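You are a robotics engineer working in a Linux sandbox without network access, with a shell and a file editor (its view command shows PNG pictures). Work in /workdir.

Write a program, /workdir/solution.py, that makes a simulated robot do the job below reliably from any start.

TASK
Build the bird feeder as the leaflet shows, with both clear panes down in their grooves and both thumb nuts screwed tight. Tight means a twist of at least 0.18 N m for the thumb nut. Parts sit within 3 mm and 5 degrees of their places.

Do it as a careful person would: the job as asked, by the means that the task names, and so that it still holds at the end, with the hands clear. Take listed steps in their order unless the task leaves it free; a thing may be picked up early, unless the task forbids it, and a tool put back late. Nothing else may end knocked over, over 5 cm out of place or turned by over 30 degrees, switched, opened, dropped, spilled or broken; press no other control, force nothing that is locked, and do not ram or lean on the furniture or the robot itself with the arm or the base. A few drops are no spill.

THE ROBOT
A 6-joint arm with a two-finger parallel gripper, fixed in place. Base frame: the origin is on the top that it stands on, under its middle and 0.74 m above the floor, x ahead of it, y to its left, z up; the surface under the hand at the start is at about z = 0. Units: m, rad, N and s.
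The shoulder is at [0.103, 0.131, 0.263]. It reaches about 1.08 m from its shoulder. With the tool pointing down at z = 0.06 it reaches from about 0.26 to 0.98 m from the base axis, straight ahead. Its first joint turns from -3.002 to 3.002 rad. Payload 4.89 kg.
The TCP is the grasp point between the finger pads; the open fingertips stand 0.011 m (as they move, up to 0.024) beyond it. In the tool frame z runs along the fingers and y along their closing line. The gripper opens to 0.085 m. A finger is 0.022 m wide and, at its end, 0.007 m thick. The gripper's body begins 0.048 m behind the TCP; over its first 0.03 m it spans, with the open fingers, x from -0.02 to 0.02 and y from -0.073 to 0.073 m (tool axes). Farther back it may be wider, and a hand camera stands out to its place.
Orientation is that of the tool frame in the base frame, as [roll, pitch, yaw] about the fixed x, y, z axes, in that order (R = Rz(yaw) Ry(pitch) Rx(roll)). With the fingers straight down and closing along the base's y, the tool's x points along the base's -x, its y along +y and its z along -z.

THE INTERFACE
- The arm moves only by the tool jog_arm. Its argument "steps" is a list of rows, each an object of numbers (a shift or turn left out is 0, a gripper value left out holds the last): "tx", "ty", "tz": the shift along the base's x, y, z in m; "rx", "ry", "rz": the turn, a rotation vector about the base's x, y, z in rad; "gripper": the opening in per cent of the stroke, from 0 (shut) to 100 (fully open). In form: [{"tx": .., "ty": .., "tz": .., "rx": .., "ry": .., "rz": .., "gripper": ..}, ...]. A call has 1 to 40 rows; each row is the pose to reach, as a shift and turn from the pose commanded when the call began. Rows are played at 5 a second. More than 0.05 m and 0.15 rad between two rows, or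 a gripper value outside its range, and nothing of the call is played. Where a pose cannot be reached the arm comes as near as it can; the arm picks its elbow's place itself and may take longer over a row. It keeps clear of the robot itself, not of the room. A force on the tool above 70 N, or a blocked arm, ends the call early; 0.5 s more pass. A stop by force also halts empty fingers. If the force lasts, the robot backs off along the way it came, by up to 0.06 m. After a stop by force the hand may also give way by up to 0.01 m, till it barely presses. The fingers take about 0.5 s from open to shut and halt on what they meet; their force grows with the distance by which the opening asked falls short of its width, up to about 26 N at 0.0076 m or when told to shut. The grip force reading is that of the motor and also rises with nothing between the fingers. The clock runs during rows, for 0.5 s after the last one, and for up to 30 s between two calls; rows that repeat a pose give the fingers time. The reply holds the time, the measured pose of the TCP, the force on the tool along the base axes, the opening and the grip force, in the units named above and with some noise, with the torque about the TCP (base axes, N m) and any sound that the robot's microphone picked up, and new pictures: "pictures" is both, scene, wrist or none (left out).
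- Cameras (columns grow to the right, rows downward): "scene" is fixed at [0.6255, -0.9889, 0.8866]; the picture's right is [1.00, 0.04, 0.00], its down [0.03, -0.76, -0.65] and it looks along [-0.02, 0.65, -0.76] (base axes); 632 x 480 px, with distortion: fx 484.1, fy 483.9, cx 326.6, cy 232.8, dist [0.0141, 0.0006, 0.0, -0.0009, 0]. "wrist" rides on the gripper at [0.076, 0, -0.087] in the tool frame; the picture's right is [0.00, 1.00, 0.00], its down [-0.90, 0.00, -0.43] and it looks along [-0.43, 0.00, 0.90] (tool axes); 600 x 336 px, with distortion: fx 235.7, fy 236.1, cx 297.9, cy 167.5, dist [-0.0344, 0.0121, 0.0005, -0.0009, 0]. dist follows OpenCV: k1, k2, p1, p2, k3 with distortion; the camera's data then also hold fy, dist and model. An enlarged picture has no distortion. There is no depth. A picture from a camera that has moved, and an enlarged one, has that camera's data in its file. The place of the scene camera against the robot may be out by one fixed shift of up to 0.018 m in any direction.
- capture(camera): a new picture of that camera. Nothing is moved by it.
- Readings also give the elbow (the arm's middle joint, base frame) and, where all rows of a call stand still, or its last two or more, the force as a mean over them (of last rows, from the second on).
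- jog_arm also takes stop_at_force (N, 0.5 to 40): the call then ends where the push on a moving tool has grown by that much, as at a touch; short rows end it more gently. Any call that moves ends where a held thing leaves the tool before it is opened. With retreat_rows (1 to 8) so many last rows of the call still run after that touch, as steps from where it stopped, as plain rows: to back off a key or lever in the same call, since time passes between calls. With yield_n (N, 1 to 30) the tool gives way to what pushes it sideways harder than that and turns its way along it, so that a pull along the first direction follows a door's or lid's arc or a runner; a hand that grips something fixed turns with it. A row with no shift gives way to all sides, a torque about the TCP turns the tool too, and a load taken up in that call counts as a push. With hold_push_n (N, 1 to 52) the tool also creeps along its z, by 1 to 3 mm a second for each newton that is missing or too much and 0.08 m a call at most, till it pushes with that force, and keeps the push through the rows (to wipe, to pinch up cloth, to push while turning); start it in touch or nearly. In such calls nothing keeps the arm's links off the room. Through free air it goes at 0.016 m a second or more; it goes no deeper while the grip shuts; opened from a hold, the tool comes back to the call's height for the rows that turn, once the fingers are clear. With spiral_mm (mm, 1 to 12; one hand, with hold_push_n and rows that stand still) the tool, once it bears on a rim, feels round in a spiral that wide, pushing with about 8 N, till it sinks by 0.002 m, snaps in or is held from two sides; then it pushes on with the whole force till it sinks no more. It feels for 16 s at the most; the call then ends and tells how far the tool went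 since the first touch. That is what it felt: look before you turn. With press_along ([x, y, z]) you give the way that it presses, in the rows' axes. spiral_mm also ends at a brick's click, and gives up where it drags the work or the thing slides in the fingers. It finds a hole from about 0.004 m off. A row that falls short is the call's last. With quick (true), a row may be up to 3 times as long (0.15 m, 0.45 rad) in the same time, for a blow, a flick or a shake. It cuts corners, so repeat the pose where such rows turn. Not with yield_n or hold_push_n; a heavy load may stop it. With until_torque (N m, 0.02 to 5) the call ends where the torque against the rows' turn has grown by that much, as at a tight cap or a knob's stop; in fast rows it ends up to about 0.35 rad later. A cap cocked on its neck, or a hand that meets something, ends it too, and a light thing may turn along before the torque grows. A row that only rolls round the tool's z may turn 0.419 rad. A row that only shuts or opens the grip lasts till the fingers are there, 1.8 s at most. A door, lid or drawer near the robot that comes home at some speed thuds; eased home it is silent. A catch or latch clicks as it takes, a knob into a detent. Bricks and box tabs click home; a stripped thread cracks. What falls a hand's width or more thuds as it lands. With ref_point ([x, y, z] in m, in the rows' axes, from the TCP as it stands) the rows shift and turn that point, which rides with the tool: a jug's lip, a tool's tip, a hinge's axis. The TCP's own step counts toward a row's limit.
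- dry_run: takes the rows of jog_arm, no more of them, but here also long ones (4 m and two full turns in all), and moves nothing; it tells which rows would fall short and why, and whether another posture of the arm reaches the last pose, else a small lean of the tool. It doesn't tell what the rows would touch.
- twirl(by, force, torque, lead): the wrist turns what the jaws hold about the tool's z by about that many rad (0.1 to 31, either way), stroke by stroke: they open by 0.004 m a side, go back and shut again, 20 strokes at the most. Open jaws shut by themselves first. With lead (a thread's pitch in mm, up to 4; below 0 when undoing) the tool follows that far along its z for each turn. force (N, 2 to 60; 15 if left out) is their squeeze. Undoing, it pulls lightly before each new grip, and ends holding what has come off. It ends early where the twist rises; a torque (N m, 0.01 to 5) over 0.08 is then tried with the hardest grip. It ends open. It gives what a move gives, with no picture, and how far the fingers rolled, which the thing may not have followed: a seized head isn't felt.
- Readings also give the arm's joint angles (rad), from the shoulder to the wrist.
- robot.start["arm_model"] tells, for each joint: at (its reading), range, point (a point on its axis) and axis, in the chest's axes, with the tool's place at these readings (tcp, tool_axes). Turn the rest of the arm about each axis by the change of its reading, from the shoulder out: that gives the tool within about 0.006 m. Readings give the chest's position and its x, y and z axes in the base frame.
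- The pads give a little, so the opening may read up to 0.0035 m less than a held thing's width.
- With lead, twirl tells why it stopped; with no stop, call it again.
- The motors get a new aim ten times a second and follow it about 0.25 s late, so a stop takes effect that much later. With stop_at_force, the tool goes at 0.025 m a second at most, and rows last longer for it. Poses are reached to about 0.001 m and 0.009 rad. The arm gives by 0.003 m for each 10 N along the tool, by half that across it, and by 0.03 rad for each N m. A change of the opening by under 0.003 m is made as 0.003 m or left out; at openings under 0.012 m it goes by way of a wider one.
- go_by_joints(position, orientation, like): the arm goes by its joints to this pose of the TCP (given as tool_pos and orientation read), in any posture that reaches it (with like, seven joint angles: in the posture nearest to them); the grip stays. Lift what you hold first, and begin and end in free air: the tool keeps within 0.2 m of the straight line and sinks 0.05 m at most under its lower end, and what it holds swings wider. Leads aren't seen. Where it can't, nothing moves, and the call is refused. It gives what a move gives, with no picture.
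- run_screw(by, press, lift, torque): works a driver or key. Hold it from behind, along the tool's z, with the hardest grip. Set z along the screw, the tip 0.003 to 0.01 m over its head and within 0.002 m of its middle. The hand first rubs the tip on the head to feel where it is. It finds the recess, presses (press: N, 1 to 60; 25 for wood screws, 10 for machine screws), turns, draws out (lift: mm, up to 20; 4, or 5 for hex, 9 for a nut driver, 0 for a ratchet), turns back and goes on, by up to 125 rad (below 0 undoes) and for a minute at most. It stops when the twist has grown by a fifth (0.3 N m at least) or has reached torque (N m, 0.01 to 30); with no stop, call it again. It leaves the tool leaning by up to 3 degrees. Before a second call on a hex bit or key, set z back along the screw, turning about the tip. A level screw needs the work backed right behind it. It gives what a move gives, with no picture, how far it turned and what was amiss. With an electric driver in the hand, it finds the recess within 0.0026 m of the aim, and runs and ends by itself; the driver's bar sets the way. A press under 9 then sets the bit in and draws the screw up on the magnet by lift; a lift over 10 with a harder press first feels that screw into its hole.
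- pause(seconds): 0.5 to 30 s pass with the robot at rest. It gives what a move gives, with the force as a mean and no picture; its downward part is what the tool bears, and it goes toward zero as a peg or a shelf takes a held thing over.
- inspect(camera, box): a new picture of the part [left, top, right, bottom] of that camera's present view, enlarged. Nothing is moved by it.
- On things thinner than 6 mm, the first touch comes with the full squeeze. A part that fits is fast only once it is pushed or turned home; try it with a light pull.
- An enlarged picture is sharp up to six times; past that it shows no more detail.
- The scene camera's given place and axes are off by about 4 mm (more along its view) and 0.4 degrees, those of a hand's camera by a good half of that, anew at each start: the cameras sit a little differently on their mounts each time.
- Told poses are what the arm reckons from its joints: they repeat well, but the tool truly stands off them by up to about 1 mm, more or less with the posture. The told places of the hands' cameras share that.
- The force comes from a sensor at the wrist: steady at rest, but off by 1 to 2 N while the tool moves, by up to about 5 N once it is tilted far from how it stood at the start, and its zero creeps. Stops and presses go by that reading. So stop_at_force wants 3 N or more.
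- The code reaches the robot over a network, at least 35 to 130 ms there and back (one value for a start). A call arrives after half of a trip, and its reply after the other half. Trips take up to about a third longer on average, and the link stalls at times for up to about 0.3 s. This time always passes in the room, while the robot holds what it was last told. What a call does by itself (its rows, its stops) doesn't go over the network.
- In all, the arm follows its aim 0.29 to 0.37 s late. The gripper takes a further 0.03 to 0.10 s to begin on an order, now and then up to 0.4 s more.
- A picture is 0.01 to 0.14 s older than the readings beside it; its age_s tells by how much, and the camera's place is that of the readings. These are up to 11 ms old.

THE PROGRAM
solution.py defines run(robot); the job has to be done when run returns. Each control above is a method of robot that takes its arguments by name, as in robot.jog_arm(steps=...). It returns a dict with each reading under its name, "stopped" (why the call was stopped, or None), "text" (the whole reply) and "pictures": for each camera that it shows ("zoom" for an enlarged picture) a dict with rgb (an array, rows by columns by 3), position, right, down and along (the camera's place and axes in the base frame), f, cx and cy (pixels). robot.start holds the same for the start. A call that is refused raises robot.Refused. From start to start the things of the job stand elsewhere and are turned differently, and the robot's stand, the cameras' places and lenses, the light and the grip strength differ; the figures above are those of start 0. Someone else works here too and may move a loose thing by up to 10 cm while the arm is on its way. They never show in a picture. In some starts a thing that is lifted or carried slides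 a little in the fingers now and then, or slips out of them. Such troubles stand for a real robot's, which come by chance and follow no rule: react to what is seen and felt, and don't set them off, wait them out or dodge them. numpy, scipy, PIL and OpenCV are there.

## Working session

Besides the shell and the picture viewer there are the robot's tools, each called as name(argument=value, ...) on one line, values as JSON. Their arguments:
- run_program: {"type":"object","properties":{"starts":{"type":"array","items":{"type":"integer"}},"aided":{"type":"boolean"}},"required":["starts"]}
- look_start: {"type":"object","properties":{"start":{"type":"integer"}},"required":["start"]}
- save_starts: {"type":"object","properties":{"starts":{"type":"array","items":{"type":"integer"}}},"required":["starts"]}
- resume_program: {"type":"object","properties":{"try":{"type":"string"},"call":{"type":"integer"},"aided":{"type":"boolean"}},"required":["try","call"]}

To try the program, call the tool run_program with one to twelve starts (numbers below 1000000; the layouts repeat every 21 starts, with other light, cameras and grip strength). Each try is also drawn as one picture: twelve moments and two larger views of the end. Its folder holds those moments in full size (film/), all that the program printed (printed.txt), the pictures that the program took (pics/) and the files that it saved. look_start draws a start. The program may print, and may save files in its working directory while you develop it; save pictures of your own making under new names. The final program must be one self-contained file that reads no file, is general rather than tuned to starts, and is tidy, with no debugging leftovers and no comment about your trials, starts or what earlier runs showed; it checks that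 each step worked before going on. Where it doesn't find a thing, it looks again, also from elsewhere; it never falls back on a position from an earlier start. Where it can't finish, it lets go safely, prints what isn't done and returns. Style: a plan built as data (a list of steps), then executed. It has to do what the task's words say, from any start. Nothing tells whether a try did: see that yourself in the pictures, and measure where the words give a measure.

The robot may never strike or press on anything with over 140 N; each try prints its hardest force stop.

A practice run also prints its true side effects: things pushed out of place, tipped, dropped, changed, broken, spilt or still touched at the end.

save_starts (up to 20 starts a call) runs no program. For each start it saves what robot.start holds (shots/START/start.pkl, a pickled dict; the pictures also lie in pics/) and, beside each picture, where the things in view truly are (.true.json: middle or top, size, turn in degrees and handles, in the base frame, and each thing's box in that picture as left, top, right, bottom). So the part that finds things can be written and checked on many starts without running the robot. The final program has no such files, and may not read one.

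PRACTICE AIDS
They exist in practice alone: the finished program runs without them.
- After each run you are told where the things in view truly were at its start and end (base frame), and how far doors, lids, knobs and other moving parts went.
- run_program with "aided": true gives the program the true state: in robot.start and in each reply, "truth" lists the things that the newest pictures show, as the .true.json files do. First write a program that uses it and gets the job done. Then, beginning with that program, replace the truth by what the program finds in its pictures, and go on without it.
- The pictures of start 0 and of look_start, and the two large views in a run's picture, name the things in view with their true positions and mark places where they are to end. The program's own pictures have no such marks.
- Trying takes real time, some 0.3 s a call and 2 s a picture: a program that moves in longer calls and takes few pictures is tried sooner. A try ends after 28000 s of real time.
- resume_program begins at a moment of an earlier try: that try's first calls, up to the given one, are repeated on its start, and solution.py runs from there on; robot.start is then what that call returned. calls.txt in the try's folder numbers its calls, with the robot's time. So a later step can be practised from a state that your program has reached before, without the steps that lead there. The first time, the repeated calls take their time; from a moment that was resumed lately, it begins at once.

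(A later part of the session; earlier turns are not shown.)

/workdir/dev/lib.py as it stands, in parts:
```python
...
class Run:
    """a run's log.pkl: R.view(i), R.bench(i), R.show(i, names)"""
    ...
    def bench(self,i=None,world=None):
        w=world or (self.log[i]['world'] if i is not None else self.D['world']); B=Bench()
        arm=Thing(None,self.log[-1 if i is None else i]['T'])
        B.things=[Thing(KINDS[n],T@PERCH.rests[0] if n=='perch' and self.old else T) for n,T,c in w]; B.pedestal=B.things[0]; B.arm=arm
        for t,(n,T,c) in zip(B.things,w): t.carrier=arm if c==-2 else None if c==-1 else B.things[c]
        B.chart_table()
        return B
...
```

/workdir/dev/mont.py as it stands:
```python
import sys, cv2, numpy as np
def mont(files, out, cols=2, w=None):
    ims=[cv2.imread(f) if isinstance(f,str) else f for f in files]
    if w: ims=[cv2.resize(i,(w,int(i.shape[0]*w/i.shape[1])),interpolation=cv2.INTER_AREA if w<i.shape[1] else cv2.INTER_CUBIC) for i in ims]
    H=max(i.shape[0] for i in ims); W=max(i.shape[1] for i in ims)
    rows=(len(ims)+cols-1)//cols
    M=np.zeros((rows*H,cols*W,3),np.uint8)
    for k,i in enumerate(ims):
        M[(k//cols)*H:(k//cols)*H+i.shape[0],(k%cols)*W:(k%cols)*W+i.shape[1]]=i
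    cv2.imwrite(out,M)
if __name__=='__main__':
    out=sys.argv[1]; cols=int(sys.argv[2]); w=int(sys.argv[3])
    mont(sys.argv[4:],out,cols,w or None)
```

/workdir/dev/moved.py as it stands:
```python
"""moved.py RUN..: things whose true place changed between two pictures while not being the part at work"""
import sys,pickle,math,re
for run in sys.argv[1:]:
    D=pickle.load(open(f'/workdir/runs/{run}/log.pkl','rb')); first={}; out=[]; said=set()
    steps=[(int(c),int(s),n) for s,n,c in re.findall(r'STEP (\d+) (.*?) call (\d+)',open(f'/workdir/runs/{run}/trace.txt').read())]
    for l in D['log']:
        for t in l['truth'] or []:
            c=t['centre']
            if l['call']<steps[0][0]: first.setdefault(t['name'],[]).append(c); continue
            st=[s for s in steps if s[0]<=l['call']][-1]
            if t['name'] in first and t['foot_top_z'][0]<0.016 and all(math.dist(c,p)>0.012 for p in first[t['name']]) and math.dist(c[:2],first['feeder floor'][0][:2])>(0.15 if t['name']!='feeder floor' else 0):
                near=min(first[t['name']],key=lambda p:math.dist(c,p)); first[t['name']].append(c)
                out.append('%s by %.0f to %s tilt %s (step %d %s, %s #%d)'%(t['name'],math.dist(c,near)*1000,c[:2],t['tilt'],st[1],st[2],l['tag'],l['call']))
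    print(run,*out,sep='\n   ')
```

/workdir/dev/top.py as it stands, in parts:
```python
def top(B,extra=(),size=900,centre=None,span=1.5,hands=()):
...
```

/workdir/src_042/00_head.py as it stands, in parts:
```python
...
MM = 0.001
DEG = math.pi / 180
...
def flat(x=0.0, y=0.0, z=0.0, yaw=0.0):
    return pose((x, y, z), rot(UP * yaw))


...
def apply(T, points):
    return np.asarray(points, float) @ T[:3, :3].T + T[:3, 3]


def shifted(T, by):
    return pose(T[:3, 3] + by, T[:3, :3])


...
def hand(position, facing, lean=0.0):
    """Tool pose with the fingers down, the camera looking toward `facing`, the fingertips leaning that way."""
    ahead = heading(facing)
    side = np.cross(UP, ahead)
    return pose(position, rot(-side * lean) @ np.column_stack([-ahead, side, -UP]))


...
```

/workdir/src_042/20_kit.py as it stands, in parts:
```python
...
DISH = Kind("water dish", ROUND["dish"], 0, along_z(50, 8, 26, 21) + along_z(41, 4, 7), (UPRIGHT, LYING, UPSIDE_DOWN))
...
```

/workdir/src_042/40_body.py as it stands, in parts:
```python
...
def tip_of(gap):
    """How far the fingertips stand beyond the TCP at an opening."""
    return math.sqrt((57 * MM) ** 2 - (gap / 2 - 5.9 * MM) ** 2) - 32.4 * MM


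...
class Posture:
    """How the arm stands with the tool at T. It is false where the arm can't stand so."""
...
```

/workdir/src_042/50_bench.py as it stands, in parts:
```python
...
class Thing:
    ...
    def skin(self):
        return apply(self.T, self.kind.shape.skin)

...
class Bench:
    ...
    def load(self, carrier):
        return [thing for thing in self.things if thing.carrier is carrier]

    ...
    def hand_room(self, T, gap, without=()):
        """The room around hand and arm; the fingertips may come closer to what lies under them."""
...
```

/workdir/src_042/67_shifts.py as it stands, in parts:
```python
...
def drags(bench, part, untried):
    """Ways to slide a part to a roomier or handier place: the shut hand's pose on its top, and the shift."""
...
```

View /workdir/runs/042_start94/film.png

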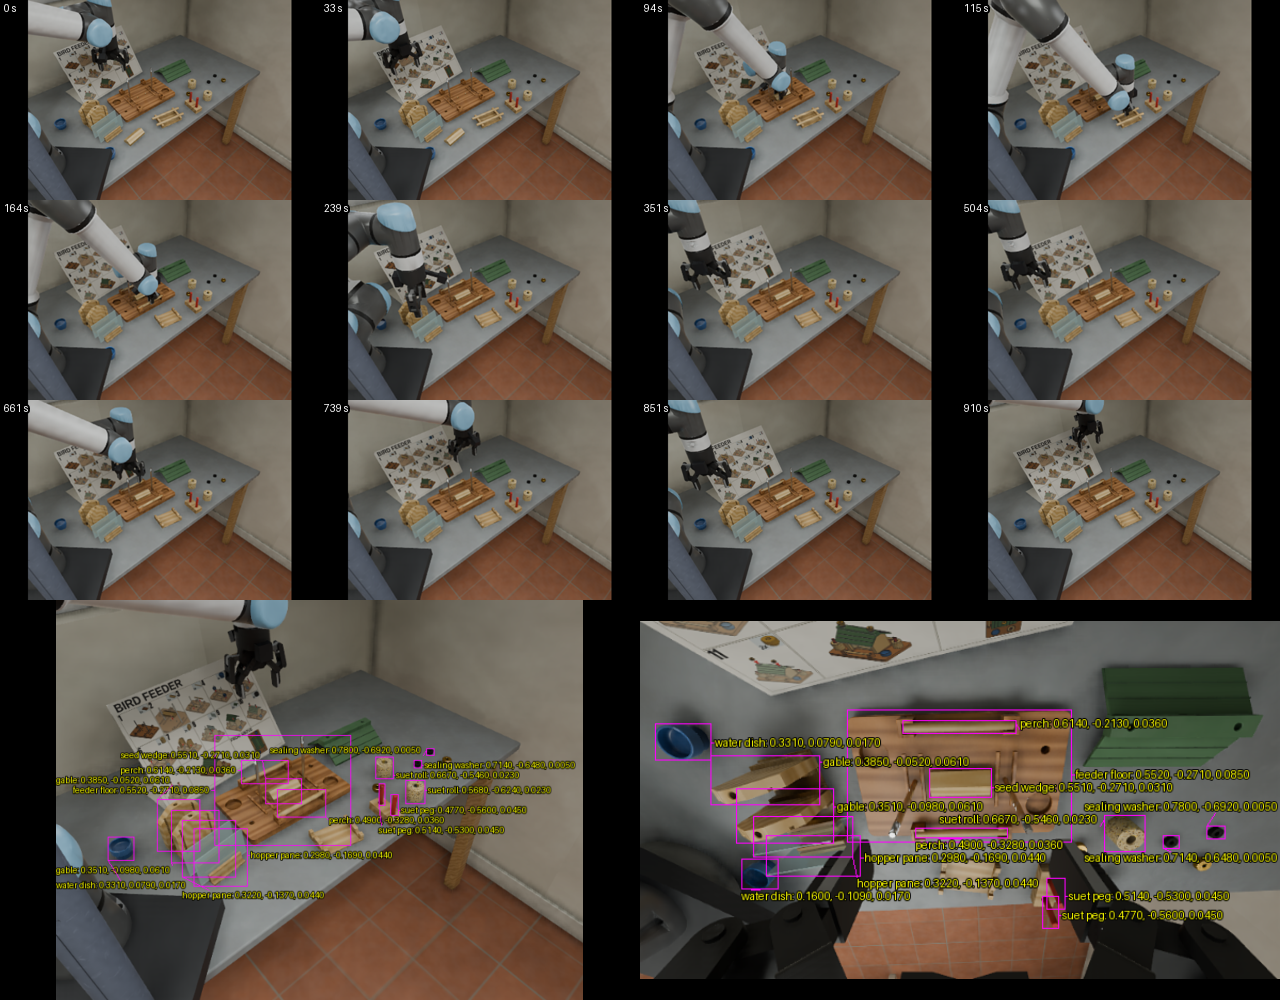

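```bash
cd /workdir && sed -n 201,330p runs/042_start94/trace.txt | cut -c1-190; cat runs/042_start94/calls.txt | sed -n 96,125p | cut -c1-160
```

```text
STEP 3 water dish call 96 t=166
 > advance water dish water dish c96
 > choose water dish water dish 
 < choose cost 4.1 pinch (0, 0, 26) lean 30 open 66 berth feeder floor
   #99 jog_arm n=15  d=[-298.7  141.7  121.6] t=172 at [ 190.8 -186.7  209.8] F=[ 1.2 -0.7 -0.6] tq=[0.13, 0.17, -0.07] gap=66.5 g=0 
   #100 jog_arm n=29 stop_a=10 d=[   0.     0.1 -137.3] t=179 at [ 190.7 -186.6   73.2] F=[ 0.7 -0.5  0.1] tq=[0.11, 0.06, -0.07] gap=66.5 g=0 
 > sight water dish 
   #101 pic 40 wrist 
   #102 pic 41 wrist zoom
   fit[sight] water dish m=0.03 n=179 moved [-0.3  1.9  0. ] [-0.0, -0.0, -0.0]
   sure? 0.03+0.00 at [ 170.6 -172.4    0. ]
 < sight gone water dish
 > find_part water dish 
   #104 jog_arm n=11  d=[-106.1  -23.7  238.7] t=182 at [  85.5 -210.4  311.1] F=[ 1.5  0.5 -0.2] tq=[-0.07, 0.2, 0.0] gap=85.3 g=0 
   #105 pic 42 wrist 
   #106 pic 43 wrist zoom
   #108 jog_arm n=14  d=[ 68.5 -36.  -81.1] t=186 at [ 153.4 -246.3  230.2] F=[ 1.   0.9 -0.4] tq=[-0.12, 0.14, -0.01] gap=85.3 g=0 
   #109 pic 44 wrist 
   #110 pic 45 wrist zoom
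   #112 jog_arm n=24  d=[ 66.5  37.4 -20.3] t=192 at [ 220.3 -208.3  209.5] F=[ 0.2  0.2 -0.3] tq=[-0.03, 0.01, 0.0] gap=85.3 g=0 
   #113 jog_arm n=14  d=[29.6 26.7 20.4] t=196 at [ 249.1 -182.1  230.8] F=[0.4 0.4 0.1] tq=[-0.05, 0.04, -0.01] gap=85.3 g=0 
   #114 pic 46 wrist 
   #115 pic 47 wrist zoom
   #116 pic 48 scene 
 > make_out water dish    
   fit[best_of] water dish m=0.53 n=134 moved [-3.8  0.8 -1.3] [-3.52, 1.31, 0.0]
   fit[best_of] water dish m=0.38 n=86 moved [-0.4  0.1  1.1] [3.56, 2.38, -0.0]
   fit[best_of] water dish m=0.62 n=378 moved [ 1.3 -1.4  1.3] [-2.17, -5.86, 0.0]
   fit[best_of] water dish m=0.58 n=380 moved [-0.9  1.9  2.3] [4.35, 3.27, 0.0]
   fit[best_of] water dish m=0.76 n=436 moved [-0.7 -3.6 -1.2] [-6.66, -1.39, 0.0]
   fit[best_of] water dish m=0.48 n=410 moved [-0.1 -0.9  2.8] [1.27, 7.98, -0.0]
   fit[best_of] water dish m=0.66 n=376 moved [-0.   0.2 -4.2] [1.89, -6.58, 0.0]
   fit[best_of] water dish m=0.64 n=422 moved [-4.9 -0.5 -4.9] [-4.01, 8.66, -0.0]
   fit[best_of] water dish m=0.75 n=438 moved [ 0.1 -0.1 -0. ] [-0.16, -0.24, 0.0]
   fit[best_of] water dish m=0.57 n=386 moved [-2.3  0.7  3. ] [2.25, 3.54, 0.0]
   fit[best_of] water dish m=0.76 n=436 moved [-2.3 -3.7 -1.5] [-7.81, 2.96, 0.0]
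   fit[best_of] water dish m=0.54 n=390 moved [ 0.9 -3.1  1.7] [-10.99, -3.45, 0.0]
   fit[best_of] water dish m=0.64 n=390 moved [-2.5 -0.1 -2.3] [-1.37, -1.03, 0.0]
   fit[best_of] water dish m=0.63 n=370 moved [ 1.4 -2.6  0.1] [-2.55, -7.72, 0.0]
   fit[best_of] water dish m=0.64 n=370 moved [-1.1  0.1 -2.6] [0.77, -1.12, 0.0]
   fit[best_of] water dish m=0.76 n=436 moved [-0.1 -0.1  0. ] [-0.12, 0.15, 0.0]
   fit[best_of] water dish m=0.61 n=376 moved [-1.5 -1.   0.4] [-0.88, -2.19, 0.0]
   fit[best_of] water dish m=0.56 n=380 moved [1.3 1.7 1. ] [-2.39, -3.43, -0.0]
   fit[best_of] water dish m=0.76 n=438 moved [-1.8 -5.7 -1.7] [-10.11, 1.93, 0.0]
   fit[best_of] water dish m=0.62 n=372 moved [ 1.7 -3.6  0.4] [-2.73, -6.35, 0.0]
   fit[best_of] water dish m=0.55 n=372 moved [-0.4 -1.   1.2] [-5.35, 0.83, 0.0]
   fit[best_of] water dish m=0.52 n=382 moved [ 2.6 -0.5  4. ] [0.51, 2.76, -0.0]
   fit[best_of] water dish m=0.76 n=438 moved [ 0.  -0.1  0. ] [-0.26, -0.04, 0.0]
   fit[best_of] water dish m=0.58 n=384 moved [-0.6  2.1  2.4] [6.2, -0.2, 0.0]
   fit[best_of] water dish m=0.61 n=376 moved [ 0.7 -0.3 -1. ] [2.61, -4.57, 0.0]
   fit[best_of] water dish m=0.60 n=374 moved [ 0.  -3.1 -0.1] [-5.52, -4.46, 0.0]
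   fit[best_of] water dish m=0.76 n=434 moved [-0.4 -2.7 -1.1] [-4.93, -3.81, 0.0]
   fit[best_of] water dish m=0.57 n=422 moved [-2.2  0.3 -5.6] [-0.09, -1.66, -0.0]
   fit[best_of] water dish m=0.53 n=380 moved [ 3.3 -1.   3. ] [-0.42, 3.47, 0.0]
   fit[best_of] water dish m=0.76 n=438 moved [ 0. -0. -0.] [-0.08, -0.05, 0.0]
   fit[best_of] water dish m=0.51 n=358 moved [ 0.1 -0.1  3.5] [-1.86, 2.0, 0.0]
   fit[best_of] water dish m=0.49 n=358 moved [-1.9  1.1  5.5] [3.11, 1.46, -0.0]
   fit[best_of] water dish m=0.52 n=384 moved [-0.5  0.9 -0.8] [-1.63, -5.84, -0.0]
   fit[best_of] water dish m=0.76 n=438 moved [-0.8 -5.1 -1.6] [-7.73, -3.69, 0.0]
   fit[best_of] water dish m=0.73 n=440 moved [-2.5 -7.9 -2.9] [-11.75, 0.64, 0.0]
   fit[best_of] water dish m=0.55 n=378 moved [ 3.  -1.4  4.1] [2.21, 0.35, -0.0]
   fit[best_of] water dish m=0.59 n=360 moved [ 0.3 -0.4  0.1] [-0.59, -0.84, 0.0]
   fit[best_of] water dish m=0.59 n=358 moved [-0.3  0.5 -0.1] [0.85, 1.16, 0.0]
   fit[best_of] water dish m=0.76 n=434 moved [-0.  -0.  -0.1] [-0.11, 0.03, 0.0]
   fit[best_of] water dish m=0.76 n=438 moved [ 0.1 -0.1  0. ] [-0.08, -0.09, 0.0]
   fit[best_of] water dish m=0.77 n=434 moved [ 0.2  0.1 -0.1] [0.22, -0.36, 0.0]
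   fit[best_of] water dish m=0.75 n=434 moved [ 0.1 -0.  -0.1] [-0.07, -0.06, 0.0]
   fit[best_of] water dish m=0.58 n=360 moved [0.4 0.2 0.1] [1.01, -0.67, 0.0]
   fit[best_of] water dish m=0.58 n=360 moved [-0.4 -0.3  0. ] [-1.16, 0.41, 0.0]
 < make_out m=0.76 c=0.92 n=434 [ 158.3 -108.7    0.5] [2.1, 0.97, 127.6]
   sure? 0.76+0.92 at [ 158.3 -108.7    0.5]
   sure? 0.76+0.92 at [ 158.3 -108.7    0.5]
   sure? 0.76+0.92 at [ 158.3 -108.7    0.5]
 < found [ 158.9 -108.7    0. ] [-0.0, 0.0, 178.67] 
 > advance water dish water dish c116
 > choose water dish water dish 
 > drag water dish 
 ! advance: no grip reaches the water dish
 > advance water dish water dish c116
 > find_part water dish 
   (cpu 47 s)
   #118 jog_arm n=19  d=[-6.6 77.3 -0.1] t=231 at [ 242.5 -104.5  230.3] F=[ 1.  -0.3 -0.1] tq=[0.06, 0.13, -0.02] gap=85.3 g=0 
   #119 pic 49 wrist 
   #120 pic 50 wrist zoom
   #122 jog_arm n=24  d=[-52.3 -91.7  44.2] t=237 at [ 190.4 -195.9  274.7] F=[ 0.2  1.3 -0.2] tq=[-0.18, 0.02, -0.01] gap=85.3 g=0 
   #123 jog_arm n=7  d=[-17.9 -17.   37. ] t=239 at [ 172.4 -213.   311.2] F=[ 1.   0.7 -0.1] tq=[-0.09, 0.14, -0.01] gap=85.3 g=0 
   #124 pic 51 wrist 
   #125 pic 52 wrist zoom
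   #127 jog_arm n=17  d=[ 89.4 127.4   0. ] t=244 at [261.6 -85.6 311.8] F=[1.  0.6 0.2] tq=[-0.08, 0.14, -0.01] gap=85.3 g=0 
   #128 pic 53 wrist 
   #129 pic 54 wrist zoom
   #130 pic 55 scene 
 > make_out water dish    
   fit[best_of] water dish m=0.50 n=135 moved [-2. -0. -1.] [-3.11, 1.46, 0.0]
   fit[best_of] water dish m=0.43 n=396 moved [-4.7  4.6 -4.6] [7.88, 3.25, -0.0]
   fit[best_of] water dish m=0.73 n=734 moved [-1.  -2.6 -1.1] [-5.98, 1.96, -0.0]
   fit[best_of] water dish m=0.74 n=720 moved [-1.8  5.3 -3. ] [13.89, 3.52, 0.0]
   fit[best_of] water dish m=0.73 n=710 moved [-3.2  7.4 -3.6] [16.78, 8.19, -0.0]
   fit[best_of] water dish m=0.55 n=660 moved [-0.8  1.   0.4] [3.53, 2.94, 0.0]
   fit[best_of] water dish m=0.73 n=736 moved [ 0.3  2.  -1.5] [5.97, -1.94, -0.0]
   fit[best_of] water dish m=0.62 n=644 moved [2.5 2.2 0. ] [1.16, -3.94, 0.0]
   fit[best_of] water dish m=0.73 n=734 moved [-0.1 -0.1 -0. ] [-0.16, 0.22, -0.0]
   fit[best_of] water dish m=0.73 n=732 moved [ 0.2  5.  -2.6] [12.46, 1.16, -0.0]
   fit[best_of] water dish m=0.72 n=736 moved [ 0.4  1.8 -1.3] [5.79, -0.98, -0.0]
   fit[best_of] water dish m=0.67 n=688 moved [ 3.5  2.6 -3.7] [7.9, -6.96, -0.0]
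   fit[best_of] water dish m=0.73 n=734 moved [ 2.4 -1.9 -0.6] [-1.73, -5.88, -0.0]
   fit[best_of] water dish m=0.52 n=668 moved [ 3.6  3.  -0. ] [7.82, -7.99, -0.0]
   fit[best_of] water dish m=0.57 n=706 moved [-1.   2.   0.3] [3.16, 4.86, 0.0]
   fit[best_of] water dish m=0.73 n=734 moved [0. 0. 0.] [0.03, -0.08, -0.0]
   fit[best_of] water dish m=0.67 n=682 moved [ 1.3  2.2 -4.1] [8.74, -3.73, -0.0]
   fit[best_of] water dish m=0.73 n=736 moved [ 3.6 -4.  -2.4] [-10.13, -6.18, -0.0]
   fit[best_of] water dish m=0.73 n=734 moved [ 1.8 -1.  -0.2] [-0.26, -4.32, -0.0]
   fit[best_of] water dish m=0.55 n=704 moved [-1.2 -5.3 -0.7] [-11.66, 1.2, 0.0]
   fit[best_of] water dish m=0.57 n=706 moved [ 2.9 -3.9 -1.2] [-10.28, -5.26, -0.0]
   fit[best_of] water dish m=0.56 n=672 moved [-0.2  1.   0.3] [2.05, 1.7, 0.0]
   fit[best_of] water dish m=0.73 n=734 moved [-0. -0. -0.] [-0.03, 0.04, -0.0]
   fit[best_of] water dish m=0.74 n=736 moved [ 0.1 -2.4 -0.8] [-5.31, 0.39, -0.0]
   fit[best_of] water dish m=0.73 n=720 moved [-4.2 -2.5 -2.6] [-9.16, 10.97, -0.0]
   fit[best_of] water dish m=0.73 n=700 moved [-0.9  3.3 -3.2] [9.38, 5.12, -0.0]
   fit[best_of] water dish m=0.55 n=636 moved [-0.7 -1.5  3.4] [-3.68, 1.06, 0.0]
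   fit[best_of] water dish m=0.53 n=684 moved [-1.2 -3.6 -2.9] [-5.6, -1.25, 0.0]
   fit[best_of] water dish m=0.66 n=672 moved [ 6.6 -0.4 -0.9] [3.38, -16.22, -0.0]
   fit[best_of] water dish m=0.73 n=734 moved [-0. -0.  0.] [0.01, 0.01, -0.0]
   fit[best_of] water dish m=0.73 n=734 moved [ 0.6 -3.6 -2.3] [-10.23, -2.83, 0.0]
   fit[best_of] water dish m=0.73 n=732 moved [ 1.4  5.6 -2.7] [13.53, -2.99, 0.0]
   fit[best_of] water dish m=0.74 n=732 moved [-1.2 -1.5 -0.5] [-3.23, 3.05, 0.0]
   fit[best_of] water dish m=0.69 n=696 moved [-0.2  7.2 -4.6] [15.96, 0.36, -0.0]
   fit[best_of] water dish m=0.52 n=690 moved [ 2.6 -2.3 -3.5] [-2.11, -5.41, -0.0]
   fit[best_of] water dish m=0.56 n=660 moved [-1.1  1.9  1. ] [3.44, 3.67, 0.0]
   fit[best_of] water dish m=0.61 n=644 moved [-0.4  1.  -1.2] [4.49, 1.39, -0.0]
96 166.9 s inspect
97 168.3 s dry_run
98 168.8 s dry_run
99 172.5 s jog_arm
100 179.0 s jog_arm
101 179.1 s capture
102 179.2 s inspect
103 179.6 s dry_run
104 182.5 s jog_arm
105 182.6 s capture
106 182.8 s inspect
107 183.0 s dry_run
108 186.5 s jog_arm
109 186.6 s capture
110 186.7 s inspect
111 187.0 s dry_run
112 192.5 s jog_arm
113 196.0 s jog_arm
114 196.1 s capture
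115 196.3 s inspect
116 196.4 s capture
117 226.5 s dry_run
118 231.0 s jog_arm
119 231.1 s capture
120 231.3 s inspect
121 231.5 s dry_run
122 237.0 s jog_arm
123 239.1 s jog_arm
124 239.2 s capture
125 239.3 s inspect
```

```bash
cd /workdir && cat src/10_shapes.py src/20_kit.py
```

```text
# ---------------------------------------------------------------- shapes

ALONG_X = np.array([[0.0, 0, 1], [1, 0, 0], [0, 1, 0]])
ALONG_Y = np.array([[1.0, 0, 0], [0, 0, -1], [0, 1, 0]])
FACES = 18
NO_SOLIDS = np.zeros((0, FACES, 4))


class Shape:
    """Convex solids and the edges that show on them. Sizes are given in mm and kept in m."""

    def __init__(self, colour=None, spacing=3.0):
        self.colour, self.spacing = colour, spacing
        self.solids = NO_SOLIDS                     # outward normal and offset of each face
        self.edges = np.zeros((0, 7))               # point, direction, signed radius of a round flank
        self.skin = np.zeros((0, 3))                # points all over the surface
        self.paint = {}                             # colour: points that show it

    def line(self, a, b, radius=0.0):
        a, b = np.array(a, float), np.array(b, float)
        count = max(1, int(np.linalg.norm(b - a) / self.spacing + 0.37))
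        points = a + (b - a) * ((np.arange(count) + 0.5) / count)[:, None]
        rest = np.tile([*unit(b - a), radius * MM], (count, 1))
        self.edges = np.vstack([self.edges, np.hstack([points * MM, rest])])
        return self

    def path(self, *points):
            self.line(a, b)
        return self

    def ring(self, centre, radius, axes=np.eye(3), count=None):
        count = count or max(16, int(2 * math.pi * radius / self.spacing))
        angles = (np.arange(count) + 0.5) * 2 * math.pi / count
        out = np.column_stack([np.cos(angles), np.sin(angles), np.zeros(count)])
        rows = [(out @ axes.T * radius + centre) * MM, np.cross(UP, out) @ axes.T, np.zeros((count, 1))]
        self.edges = np.vstack([self.edges, np.hstack(rows)])
        return self

    def prism(self, outline, low, high, axes=np.eye(3), edges=True, painted=True):
        """A convex, anticlockwise outline drawn out along the third of the axes."""
        outline = np.array(outline, float)
        foot, top = (np.column_stack([outline, np.full(len(outline), h)]) @ axes.T for h in (low, high))
        normals = unit(np.cross(np.roll(foot, -1, 0) - foot, axes[:, 2]))
        faces = [[*n, n @ p * MM] for n, p in zip(normals, foot)]
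        faces += [[*-axes[:, 2], -low * MM]] + [[*axes[:, 2], high * MM]] * (FACES - 1 - len(outline))
        self.solids = np.concatenate([self.solids, [faces]])
        middle = (foot.mean(0) + top.mean(0)) / 2
        skin = []
        for i in range(len(outline)):
            if edges:
                self.line(foot[i - 1], foot[i]).line(top[i - 1], top[i]).line(foot[i], top[i])
            across = np.linspace(foot[i - 1], foot[i], int(np.linalg.norm(foot[i] - foot[i - 1]) / 9) + 1, False)
            for rise in np.linspace(0, high - low, int((high - low) / 9) + 2):
                skin.append(across + rise * axes[:, 2])
            skin += [(across + foot.mean(0)) / 2 + rise * axes[:, 2] for rise in (0, high - low)]
        skin = np.vstack(skin)
        self.skin = np.vstack([self.skin, skin * MM])
        if painted:
            some = skin[np.random.default_rng(0).permutation(len(skin))[:40]]
            self.painted(self.colour, (middle + 0.75 * (some - middle)) * MM)
        return self

    def box(self, x, y, z, **how):
        (x0, x1), (y0, y1) = sorted(x), sorted(y)
        return self.prism([(x0, y0), (x1, y0), (x1, y1), (x0, y1)], *z, **how)

    def cylinder(self, centre, radius, low, high, axes=np.eye(3), rims=(0, 1), flanks=True, painted=True):
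        angles = np.arange(FACES - 2) * 2 * math.pi / (FACES - 2)
        outline = np.column_stack([np.cos(angles), np.sin(angles)]) * radius + centre
        self.prism(outline, low, high, axes, edges=False, painted=painted)
        ends = [axes @ (*centre, h) for h in (low, high)]
        for rim in rims:
            self.ring(ends[rim], radius, axes)
        return self.line(*ends, radius).line(*ends, -radius) if flanks else self

    def turned(self, radius, height, chamfer, **how):
        """An upright cylinder with both rims chamfered."""
        self.cylinder((0, 0), radius, chamfer, height - chamfer, **how)
        self.skin = np.vstack([self.skin, [(0, 0, 0), (0, 0, height * MM)]])
        return self

    def add(self, other, T):
        edges = np.hstack([apply(T, other.edges[:, :3]), other.edges[:, 3:6] @ T[:3, :3].T, other.edges[:, 6:]])
        self.edges = np.vstack([self.edges, edges])
        self.solids = np.concatenate([self.solids, other.solids_at(T)])
        self.skin = np.vstack([self.skin, apply(T, other.skin)])
        for colour, points in other.paint.items():
            self.painted(colour, apply(T, points))
        return self

    def painted(self, colour, points):
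        self.paint[colour] = np.vstack([self.paint.get(colour, points[:0]), points])

    @cached_property
    def bounds(self):
        return self.skin.min(0), self.skin.max(0)

    @cached_property
    def middle(self):
        return sum(self.bounds) / 2

    @cached_property
    def radius(self):
        return np.linalg.norm(self.skin - self.middle, axis=1).max()

    def footprint(self, T):
        return cv2.convexHull(apply(T, self.skin)[:, :2].astype(np.float32) * 1000)

    def solids_at(self, T):
        normals = self.solids[..., :3] @ T[:3, :3].T
        return np.concatenate([normals, (self.solids[..., 3] + normals @ T[:3, 3])[..., None]], -1)


def outline(edges, T, eye):
    """Edge points and their directions at one pose or at many, with round flanks as seen from the eye."""
    turn, radius = np.swapaxes(T[..., :3, :3], -1, -2), edges[:, 6:]
    points, along = edges[:, :3] @ turn + T[..., None, :3, 3], edges[:, 3:6] @ turn
    if not radius.any():
        return points, along
    toward = eye - points
    toward -= along * np.sum(toward * along, -1, keepdims=True)
    near = np.minimum(abs(radius) / np.maximum(np.linalg.norm(toward, axis=-1, keepdims=True), 1e-9), 1)
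    toward = unit(toward)
    return points + abs(radius) * near * toward + radius * np.sqrt(1 - near ** 2) * np.cross(along, toward), along


def crossed(eye, points, solids, grow):
    """For each solid and point, whether the way from the eye to the point runs through the grown solid."""
    room = (solids[..., 3] + grow - solids[..., :3] @ eye).astype(np.float32)[..., None]
    speed = (solids[..., :3] @ (points - eye).T).astype(np.float32)
    when = room / np.where(abs(speed) < 1e-9, np.float32(1e-9), speed)
    enter = np.where(speed <= -1e-9, when, 0).max(1)
    leave = np.where(speed > -1e-9, when, 1).min(1)
    return np.maximum(enter, 0) < np.minimum(leave, 1)


def hidden(eye, points, solids, grow=-0.3 * MM):
    """Which of the points the solids hide from the eye."""
    if not len(solids) or not len(points):
        return np.zeros(len(points), bool)
    if len(points) > 1500:
        return np.concatenate([hidden(eye, some, solids, grow) for some in np.array_split(points, 2)])
    middle = points.mean(0, keepdims=True)
    near = crossed(eye, middle, solids, np.linalg.norm(points - middle, axis=1).max() + max(grow, 0))[:, 0]
    return crossed(eye, points, solids[near], grow).any(0)


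def distances(points, solids):
    """How far each point is outside the nearest solid (never more than the true distance)."""
    if not len(solids) or not len(points):
        return np.ones(len(points))
    return (solids[..., :3] @ points.T - solids[..., 3:]).max(1).min(0)


class Relief:
    """The height of what stands on the table, on a grid, with everything made `margin` wider."""
    CELL, HALF = 4 * MM, 330

    def __init__(self, things, margin=0.0):
        self.heights = np.zeros((2 * self.HALF + 1,) * 2, np.float32)
        for thing in things:
            cells = self.cells(thing.skin)
            window = tuple(slice(max(k.min() - 1, 0), min(k.max() + 2, len(self.heights))) for k in cells)
            places = (np.moveaxis(np.mgrid[window], 0, -1) - self.HALF) * self.CELL
            for faces in thing.kind.shape.solids_at(thing.T):
                slope, rise = faces[:, :2], np.where(abs(faces[:, 2]) < 1e-6, 1e-6, faces[:, 2])
                levels = (faces[:, 3] + np.linalg.norm(slope, axis=1) * self.CELL / 2 - places @ slope.T) / rise
                top, bottom = levels[..., rise > 0].min(-1), levels[..., rise < 0].max(-1)
                self.heights[window] = np.maximum(self.heights[window], np.where(top > bottom, top, 0))
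        disc = cv2.getStructuringElement(cv2.MORPH_ELLIPSE, (2 * round(margin / self.CELL) + 1,) * 2)
        self.heights = cv2.dilate(self.heights, disc)

    def cells(self, points):
        cells = np.clip(np.rint(points[..., :2] / self.CELL).astype(int) + self.HALF, 0, 2 * self.HALF)
        return cells[..., 0], cells[..., 1]

    def under(self, points):
        return self.heights[self.cells(points)]

    def sunk(self, points):
        """How far a set of points has to rise to be above everything."""
        return np.max(self.under(points) - points[..., 2], -1)


# ---------------------------------------------------------------- the kit

def floor_shape():
    s = Shape("brown", 4).box((-160, 160), (-100, 100), (0, 18), edges=False)
    for k in (1, -1):
        s.line((-148, 100 * k, 18), (148, 100 * k, 18)).line((160 * k, -88, 18), (160 * k, 88, 18))
        s.cylinder((70 * k, 0), 3.9, 18, 168, rims=(1,), painted=False)
        s.cylinder((25 * k, 0), 3, 18, 24, rims=(1,), flanks=False, painted=False)
        s.box((54.7 * k, 60.5 * k), (-45, 45), (18, 24), painted=False)
        s.box((79.5 * k, 85.4 * k), (-45, 45), (18, 24), painted=False)
        s.ring((128 * k, 45 * k, 18), 6.1).ring((128 * k, -45 * k, 18), 21.1)
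        for j in (1, -1):
            for x, y, top in (((60.3, 82), (72.8, 78.3), 41.7), ((60.3, 82), (91.5, 97.6), 41.7),
                              ((76, 82), (78.3, 91.5), 41.7), ((60.3, 76), (78.3, 91.5), 30)):
                s.box(np.multiply(x, k), np.multiply(y, j), (18, top), painted=False)
    return s


def leaflet_shape():
    """The leaning sheet with its printed grid, and the room behind it."""
    s = Shape(spacing=10)
    rise = np.array([0, math.sin(30 * DEG), math.cos(30 * DEG)])
    s.prism([(0.5, 0), (190, 0), (154, 266)], -213, 213, ALONG_X, edges=False, painted=False)
    lines = [((-213, v), (213, v)) for v in (0, 7, 96, 186, 274, 307)]
    lines += [((u, 0), (u, 307)) for u in (-213, 213)] + [((u, 7), (u, 274)) for u in (-205, -123, 41, 205)]
    lines += [((u, 96), (u, 274)) for u in (-41, 123)]
    for ends in lines:
        s.line(*[(u, 0, 0) + rise * v for u, v in ends])
    return s


def gable_shape():
    """The grooves are in the face toward +y."""
    s = Shape("wood").prism([(-50, 0), (50, 0), (50, 85), (14, 110), (-14, 110), (-50, 85)], -9, 9, ALONG_Y)
    for k in (1, -1):
        near, far = (33.8 * k, 96.3), (38.2 * k, 93.2)
        s.path((near[0], 9, 20), *[(x, y, z) for (x, z), y in ((near, 9), (near, 4), (far, 4), (far, 9))],
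               (far[0], 9, 20))
    return s.ring((0, 0, 110), 4.4)


def roof_shape():
    s = Shape("green").box((-95, 95), (-14, 14), (38.3, 58))
    s.prism([(14, 38.3), (68, 0), (70.2, 7.2), (14, 45.5)], -95, 95, ALONG_X, edges=False)
    s.prism([(-68, 0), (-14, 38.3), (-14, 45.5), (-70.2, 7.2)], -95, 95, ALONG_X, edges=False)
    for k in (1, -1):
        s.path((95, 14 * k, 45.5), (95, 70.2 * k, 7.2), (-95, 70.2 * k, 7.2), (-95, 14 * k, 45.5), (95, 14 * k, 45.5))
        s.ring((70 * k, 0, 58), 4.4)
    return s


def perch_rack_shape():
    s = Shape("wood").box((-55, 55), (-40, 40), (0, 4))
    for x in ((-55, -45), (45, 55)):
        for y in ((-40, -28.3), (-15.7, 15.7), (28.3, 40)):
            s.box(x, y, (4, 21.3))
    return s


def peg_block_shape():
    return Shape("wood").box((-45, 45), (-20, 20), (0, 25)).ring((24, 0, 25), 7.3).ring((-24, 0, 25), 7.3)


def stand_shape():
    s = Shape("wood").box((-45, 45), (-95, 95), (0, 6))
    for slot, half in ((-72, 9.8), (-15, 9.8), (35, 2.3), (75, 2.3)):
        for k in (1, -1):
            s.box((-45, 45), (slot + k * half, slot + k * (half + 6.8)), (6, 26), painted=False)
    return s


def round_shapes():
    perch, peg = Shape("wood").turned(6, 150, 1.2, rims=()), Shape("red", 2).turned(6, 80, 1.2)
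    dish = Shape("blue").cylinder((0, 0), 24.8, 17, 33.7).cylinder((0, 0), 20.6, 0, 17, rims=(0,))
    roll, washer = Shape("wood", 1.5).turned(23.1, 45, 2), Shape("black", 1.5).turned(11, 9, 0.15)
    nut = Shape("brass", 1.5).cylinder((0, 0), 13.5, 5.8, 15.2, rims=(0,)).cylinder((0, 0), 8, 0, 6, painted=False)
    rings = ((perch, 4.8, (0, 150)), (peg, 4.9, (0, 80)), (dish, 21.6, (33.7,)), (roll, 7.6, (1.9, 43.1)),
             (washer, 4.45, (0.6, 8.4)), (nut, 12.65, (16,)), (nut, 4.8, (0, 16)))
    for shape, radius, heights in rings:
        for height in heights:
            shape.ring((0, 0, height), radius)
    return perch, dish, peg, roll, washer, nut


@dataclass
class Pinch:
    """Where the fingers may close on a part, in mm."""
    point: tuple
    width: float
    depth: float                # how far the fingertips may go beyond the point
    axis: tuple = (0, 1, 0)


@dataclass(eq=False)
class Kind:
    """A sort of thing. Its origin is under its middle when its z is up."""
    name: str
    shape: Shape
    turns: int = 2              # it looks the same at this many turns about z; 0 if it is round
    pinches: tuple = ()         # the best first
    lies: tuple = ((0, 0),)     # roll and pitch at which it can rest, the usual one first
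    flips: bool = False         # it looks the same upside down
    propped: int = 0            # so many of its lies need its holder
    holds: tuple = ()           # (kind, pose) of what a holder comes with

    @cached_property
    def rests(self):
        """For each of its lies, its pose on the table with its middle over the origin."""
        turns = Rotation.from_euler("xy", self.lies, degrees=True).as_matrix()
        return [pose([*-(R @ self.shape.middle)[:2], -np.min(self.shape.skin @ R[2])], R) for R in turns]

    @cached_property
    def likes(self):
        """The turns after which it looks the same."""
        turns = [flat(yaw=yaw) for yaw in np.linspace(0, 2 * math.pi, self.turns or 24, endpoint=False)]
        over = pose(2 * self.shape.middle, rot((math.pi, 0, 0)))
        return np.array(turns + [T @ over for T in turns] * self.flips)

    @cached_property
    def lookalikes(self):
        """The turns after which it fills about the same box."""
        size, middle = np.ptp(self.shape.skin, axis=0), pose(self.shape.middle)
        return np.array([middle @ pose(turn=R) @ inverse(middle) for R in Rotation.create_group("O").as_matrix()
                         if np.allclose(abs(R) @ size, size, rtol=0.15)])

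    def nearest(self, T, like):
        """Of the poses in which it looks as at T, the one turned nearest to `like`."""
        T = min(T @ self.likes, key=lambda U: apart(U, like)[1])
        return T if self.turns else T @ flat(yaw=yaw_of(inverse(T) @ like))


def along_z(width, depth, *heights):
    return tuple(Pinch((0, 0, height), width, depth) for height in heights)


UPRIGHT, LYING, ON_ITS_SIDE, UPSIDE_DOWN = (0, 0), (0, 90), (90, 0), (180, 0)
ROUND = dict(zip(("perch", "dish", "peg", "roll", "washer", "nut"), round_shapes()))

WEDGE = Kind("seed wedge", Shape("wood").prism([(-20, 0), (20, 0), (20, 12), (0, 26), (-20, 12)], -45, 45, ALONG_X), 2,
             (Pinch((22, 0, 7.5), 40, 4), Pinch((0, 0, 7.5), 40, 4), Pinch((20, 0, 13), 26, 6, UP),
              *(Pinch((22, 0, 6), 41.5, 4, (0, 1, 0.18 * k)) for k in (1, -1))),
             (UPRIGHT, LYING, ON_ITS_SIDE, (145, 0)))
PERCH = Kind("perch", ROUND["perch"], 0, along_z(12, 8, 75, 45, 20), (LYING,), True)
DISH = Kind("water dish", ROUND["dish"], 0, along_z(50, 8, 26, 21) + along_z(41, 4, 7), (UPRIGHT, LYING, UPSIDE_DOWN))
PEG = Kind("suet peg", ROUND["peg"], 0, along_z(12, 10, 68, 45), (UPRIGHT, LYING), True, 1)
ROLL = Kind("suet roll", ROUND["roll"], 0, along_z(46, 11, 30), (UPRIGHT, LYING), True)
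GABLE = Kind("gable", gable_shape(), 1,
             (Pinch((0, 0, 98), 18, 10), *(Pinch((k * x, 0, z), 18, 10) for x, z in ((38, 76), (38, 40), (38, 14))
                                           for k in (1, -1)), Pinch((0, 0, 12), 18, 10)),
             (UPRIGHT, LYING, (0, -90), ON_ITS_SIDE, (-90, 0)))
PANE = Kind("pane", Shape("glass").box((-65, 65), (-1.5, 1.5), (0, 76)), 2,
            (Pinch((0, 0, 66), 3, 10), Pinch((45, 0, 62), 3, 10), Pinch((53, 0, 38), 3, 10),
             Pinch((0, 0, 38), 76, 1.2, UP), Pinch((30, 0, 38), 76, 1.2, UP)), (UPRIGHT, LYING, ON_ITS_SIDE), True, 2)
ROOF = Kind("roof", roof_shape(), 2, (Pinch((0, 0, 52), 28, 5), Pinch((35, 0, 52), 28, 5)))
WASHER = Kind("washer", ROUND["washer"], 0, along_z(22, 5, 6.5), (UPRIGHT, LYING), True)
NUT = Kind("thumb nut", ROUND["nut"], 0, along_z(27, 5, 11, 8), (UPRIGHT, LYING, UPSIDE_DOWN))

FLOOR = Kind("feeder floor", floor_shape())
LEAFLET = Kind("leaflet", leaflet_shape(), 1)
PEG_BLOCK = Kind("peg block", peg_block_shape(), holds=tuple((PEG, flat(x * MM, 0, 5 * MM)) for x in (24, -24)))
PERCH_RACK = Kind("perch rack", perch_rack_shape(),
                  holds=tuple((PERCH, flat(0, y * MM, 14 * MM) @ PERCH.rests[0]) for y in (22, -22)))
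STAND = Kind("gable stand", stand_shape(), 1, holds=tuple(
    (kind, flat(0, y * MM, 6 * MM)) for kind, y in ((GABLE, -72), (GABLE, -15), (PANE, 35), (PANE, 75))))
```

```bash
cd /workdir && cat dev/t9.py; cat > dev/t40.py <<'EOF'
exec(open('/workdir/dev/lib.py').read())
R=Run('042_start94'); print(list(R.D['states'])[-8:])
B=R.bench(49)
print([(t.kind.name,(t.place*1000).round()) for t in B.things])
B=R.bench(48)
d=Thing(DISH,flat(0.1589,-0.1087,0)); B.things.append(d)
cv2.imwrite('/workdir/dev/o.png',top(B,centre=(0.25,-0.1),span=0.7))
part=d
top_=part.skin[part.skin[:,2]>part.skin[:,2].max()-2*MM].mean(0)
for lean in (15,-15,30,-30,45,-45,60,-60,70,-70):
    row=[]
    for facing in range(0,360,20):
        H=hand((0,0,0),facing*DEG,lean*DEG); H=shifted(H,top_-apply(H,(11*MM*np.sign(lean),0,tip_of(0))))
        P=Posture(H)
        row.append('  . ' if not P else '%4.0f'%(1000*min(B.hand_room(shifted(H,-H[:3,2]*b),0.0,(part,)) for b in (0,.03,.07))))
    print('%4d'%lean,''.join(row))
print(list(drags(B,part,lambda T:True))[:1])
EOF
python3 dev/t40.py
```

```text
"""Monte Carlo: moved things, is there a transfer?"""
exec(open('/workdir/dev/lib.py').read())
import collections
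rng=np.random.default_rng(int(sys.argv[1])); N=int(sys.argv[2]); C=collections.defaultdict(lambda:[0,0,0]); bad=[]
for s in sys.argv[3:]:
    B=world_bench(int(s)); F=B.all(FLOOR)[0]
    for n,step in enumerate(PLAN):
        part=min([p for p in B.all(step.kind) if p.carrier is not F],key=lambda p:math.dist(p.place,F.place))
        thing=part.carrier or part; T0=thing.T
        for k in range(N+1):
            if k and not scatter(B,thing,rng): continue
            t=next(transfers(B,part,Berth(F,step.settings,step.travel)),None)
            u=t or next((t for b in stages(B,part) for t in transfers(B,part,b)),None)
            c=C[step.kind.name]; c[0]+=1; c[1]+=not t; c[2]+=not u
            if not u: bad.append((int(s),n,thing.T)); print(s,n,step.kind.name,'moved' if k else 'ORIGINAL','r=%.3f'%math.hypot(*(part.place-PIVOT)[:2]),part.place[:2],'room %.0f'%(1000*B.room(part.skin,0.0,B.group(thing)[0],.08)),flush=True)
            thing.put(T0)
        part.put(F.T@step.seat,F)
print(dict(C)); pickle.dump(bad,open(f'/workdir/dev/bad{sys.argv[1]}.pkl','wb'))
['c188', 'c212', 'c236', 'c260', 'c284', 'c308', 'c332', 'end']
[("robot's stand", array([  8., -42., 165.])), ('feeder floor', array([ 552., -270.,   84.])), ('leaflet', array([697., -39., 133.])), ('roof', array([ 810., -431.,   29.])), ('gable stand', array([ 342., -110.,   13.])), ('gable', array([385., -52.,  61.])), ('gable', array([351., -98.,  61.])), ('pane', array([ 321., -137.,   44.])), ('pane', array([ 297., -169.,   44.])), ('peg block', array([ 496., -545.,   13.])), ('suet peg', array([ 514., -530.,   45.])), ('suet peg', array([ 477., -560.,   45.])), ('perch rack', array([ 408., -419.,   11.])), ('perch', array([ 489., -328.,   36.])), ('perch', array([ 614., -213.,   36.])), ('water dish', array([330.,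  80.,  17.])), ('suet roll', array([ 667., -546.,   23.])), ('suet roll', array([ 568., -625.,   23.])), ('seed wedge', array([ 552., -270.,   31.])), ('thumb nut', array([ 591., -525.,    8.])), ('thumb nut', array([ 727., -736.,    8.])), ('washer', array([ 714., -648.,    5.])), ('washer', array([ 780., -694.,    5.]))]
  15   .   .   .   .   .   .   .   .   .   .   .   .   .   .   .   .   .   . 
 -15   .   .   .   .   .   .   .   .   .   .   .   .   .   .   .   .   .   . 
  30   .   .   .   .   .   .   .   .   .   .   .   .   .   .   .   .   .   . 
 -30   .   .   .   .   .   .   .   .   .   .   .   .   .   .   .   .   .   . 
  45   .   .   .   .   . -1000 -16  -7  -1  -7  .   .   .   .   .   .   .   . 
 -45    3  .   .   .   .   .   .   .   .   .   .   .   .   .  -17 -16  -7  -1
  60   .   .   .   .   .   .  -16  -1  -2  -9  -8  .   .   .   .   .   .   . 
 -60   -9  -7  .   .   .   .   .   .   .   .   .   .  -17 -17 -16 -16  -1  -1
  70   .   .   .   .   .   .   . -1000  -3  -9  -9  .   .   .   .   .   .   . 
 -70   -9  -9  .   .   .   .   .   .   .   .   .   .  -17 -17 -17 -15  -1  -1
[]
```

View /workdir/dev/o.png

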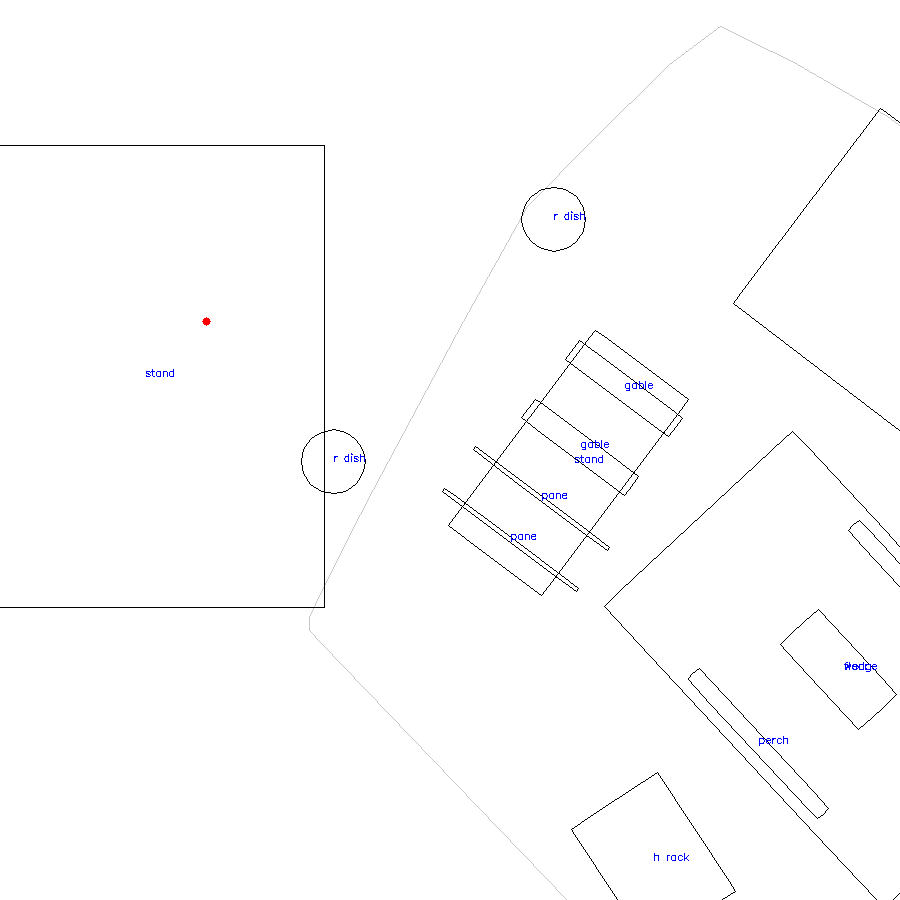

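```bash
cd /workdir && python3 dev/moved.py $(ls -d runs/0{21,25,26,41,42}_* | xargs -n1 basename) 2>&1 | tail -50; python3 -c "
import pickle;print(sorted(pickle.load(open('dev/worlds.pkl','rb'))))"
```

```text
026_start52
   sealing washer by 74 to [0.76, -0.59] tilt 0 (step 14 washer, sight #366)
026_start53
   seed wedge by 59 to [0.347, -0.298] tilt 0 (step 0 seed wedge, sight #32)
026_start54
026_start60
   suet roll by 30 to [0.563, -0.68] tilt 0 (step 7 suet roll, find_part #195)
   suet roll by 28 to [0.545, -0.658] tilt 0 (step 8 suet roll, find_part #252)
026_start64
041_start76
041_start77
041_start78
041_start79
041_start80
041_start81
041_start82
   water dish by 85 to [0.378, 0.059] tilt 0 (step 3 water dish, sight #101)
041_start84
041_start85
   water dish by 91 to [0.169, -0.119] tilt 0 (step 3 water dish, sight #102)
   suet roll by 68 to [0.709, -0.644] tilt 26 (step 8 suet roll, find_part #268)
041_start86
   suet peg by 131 to [0.423, -0.429] tilt 0 (step 6 suet peg, find_part #215)
041_start93
   suet roll by 537 to [0.353, -0.374] tilt 0 (step 7 suet roll, find_part #341)
041_start97
   feeder floor by 35 to [0.532, -0.222] tilt 0 (step 8 suet roll, measure #265)
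   suet peg by 408 to [0.409, -0.165] tilt 1 (step 8 suet roll, measure #265)
   water dish by 205 to [0.471, -0.101] tilt 0 (step 8 suet roll, measure #265)
   sealing washer by 62 to [0.591, -0.444] tilt 0 (step 8 suet roll, measure #265)
   suet roll by 757 to [0.542, 0.111] tilt 0 (step 8 suet roll, find_part #276)
   sealing washer by 540 to [0.547, 0.109] tilt 0 (step 14 washer, find_part #534)
042_start76
042_start87
042_start88
   seed wedge by 92 to [0.289, -0.196] tilt 0 (step 0 seed wedge, sight #33)
   seed wedge by 32 to [0.331, -0.294] tilt 0 (step 0 seed wedge, find_part #78)
042_start89
042_start90
042_start91
042_start92
042_start93
   sealing washer by 61 to [0.691, -0.502] tilt 0 (step 14 washer, sight #411)
042_start94
   water dish by 82 to [0.16, -0.109] tilt 0 (step 3 water dish, sight #101)
042_start95
042_start96
   seed wedge by 98 to [0.357, -0.185] tilt 0 (step 0 seed wedge, sight #33)
042_start97
   suet roll by 56 to [0.7, -0.575] tilt 0 (step 7 suet roll, find_part #203)
[1, 2, 3, 4, 5, 6, 7, 8, 9, 10, 11, 12, 13, 14, 15, 16, 17, 19]
```

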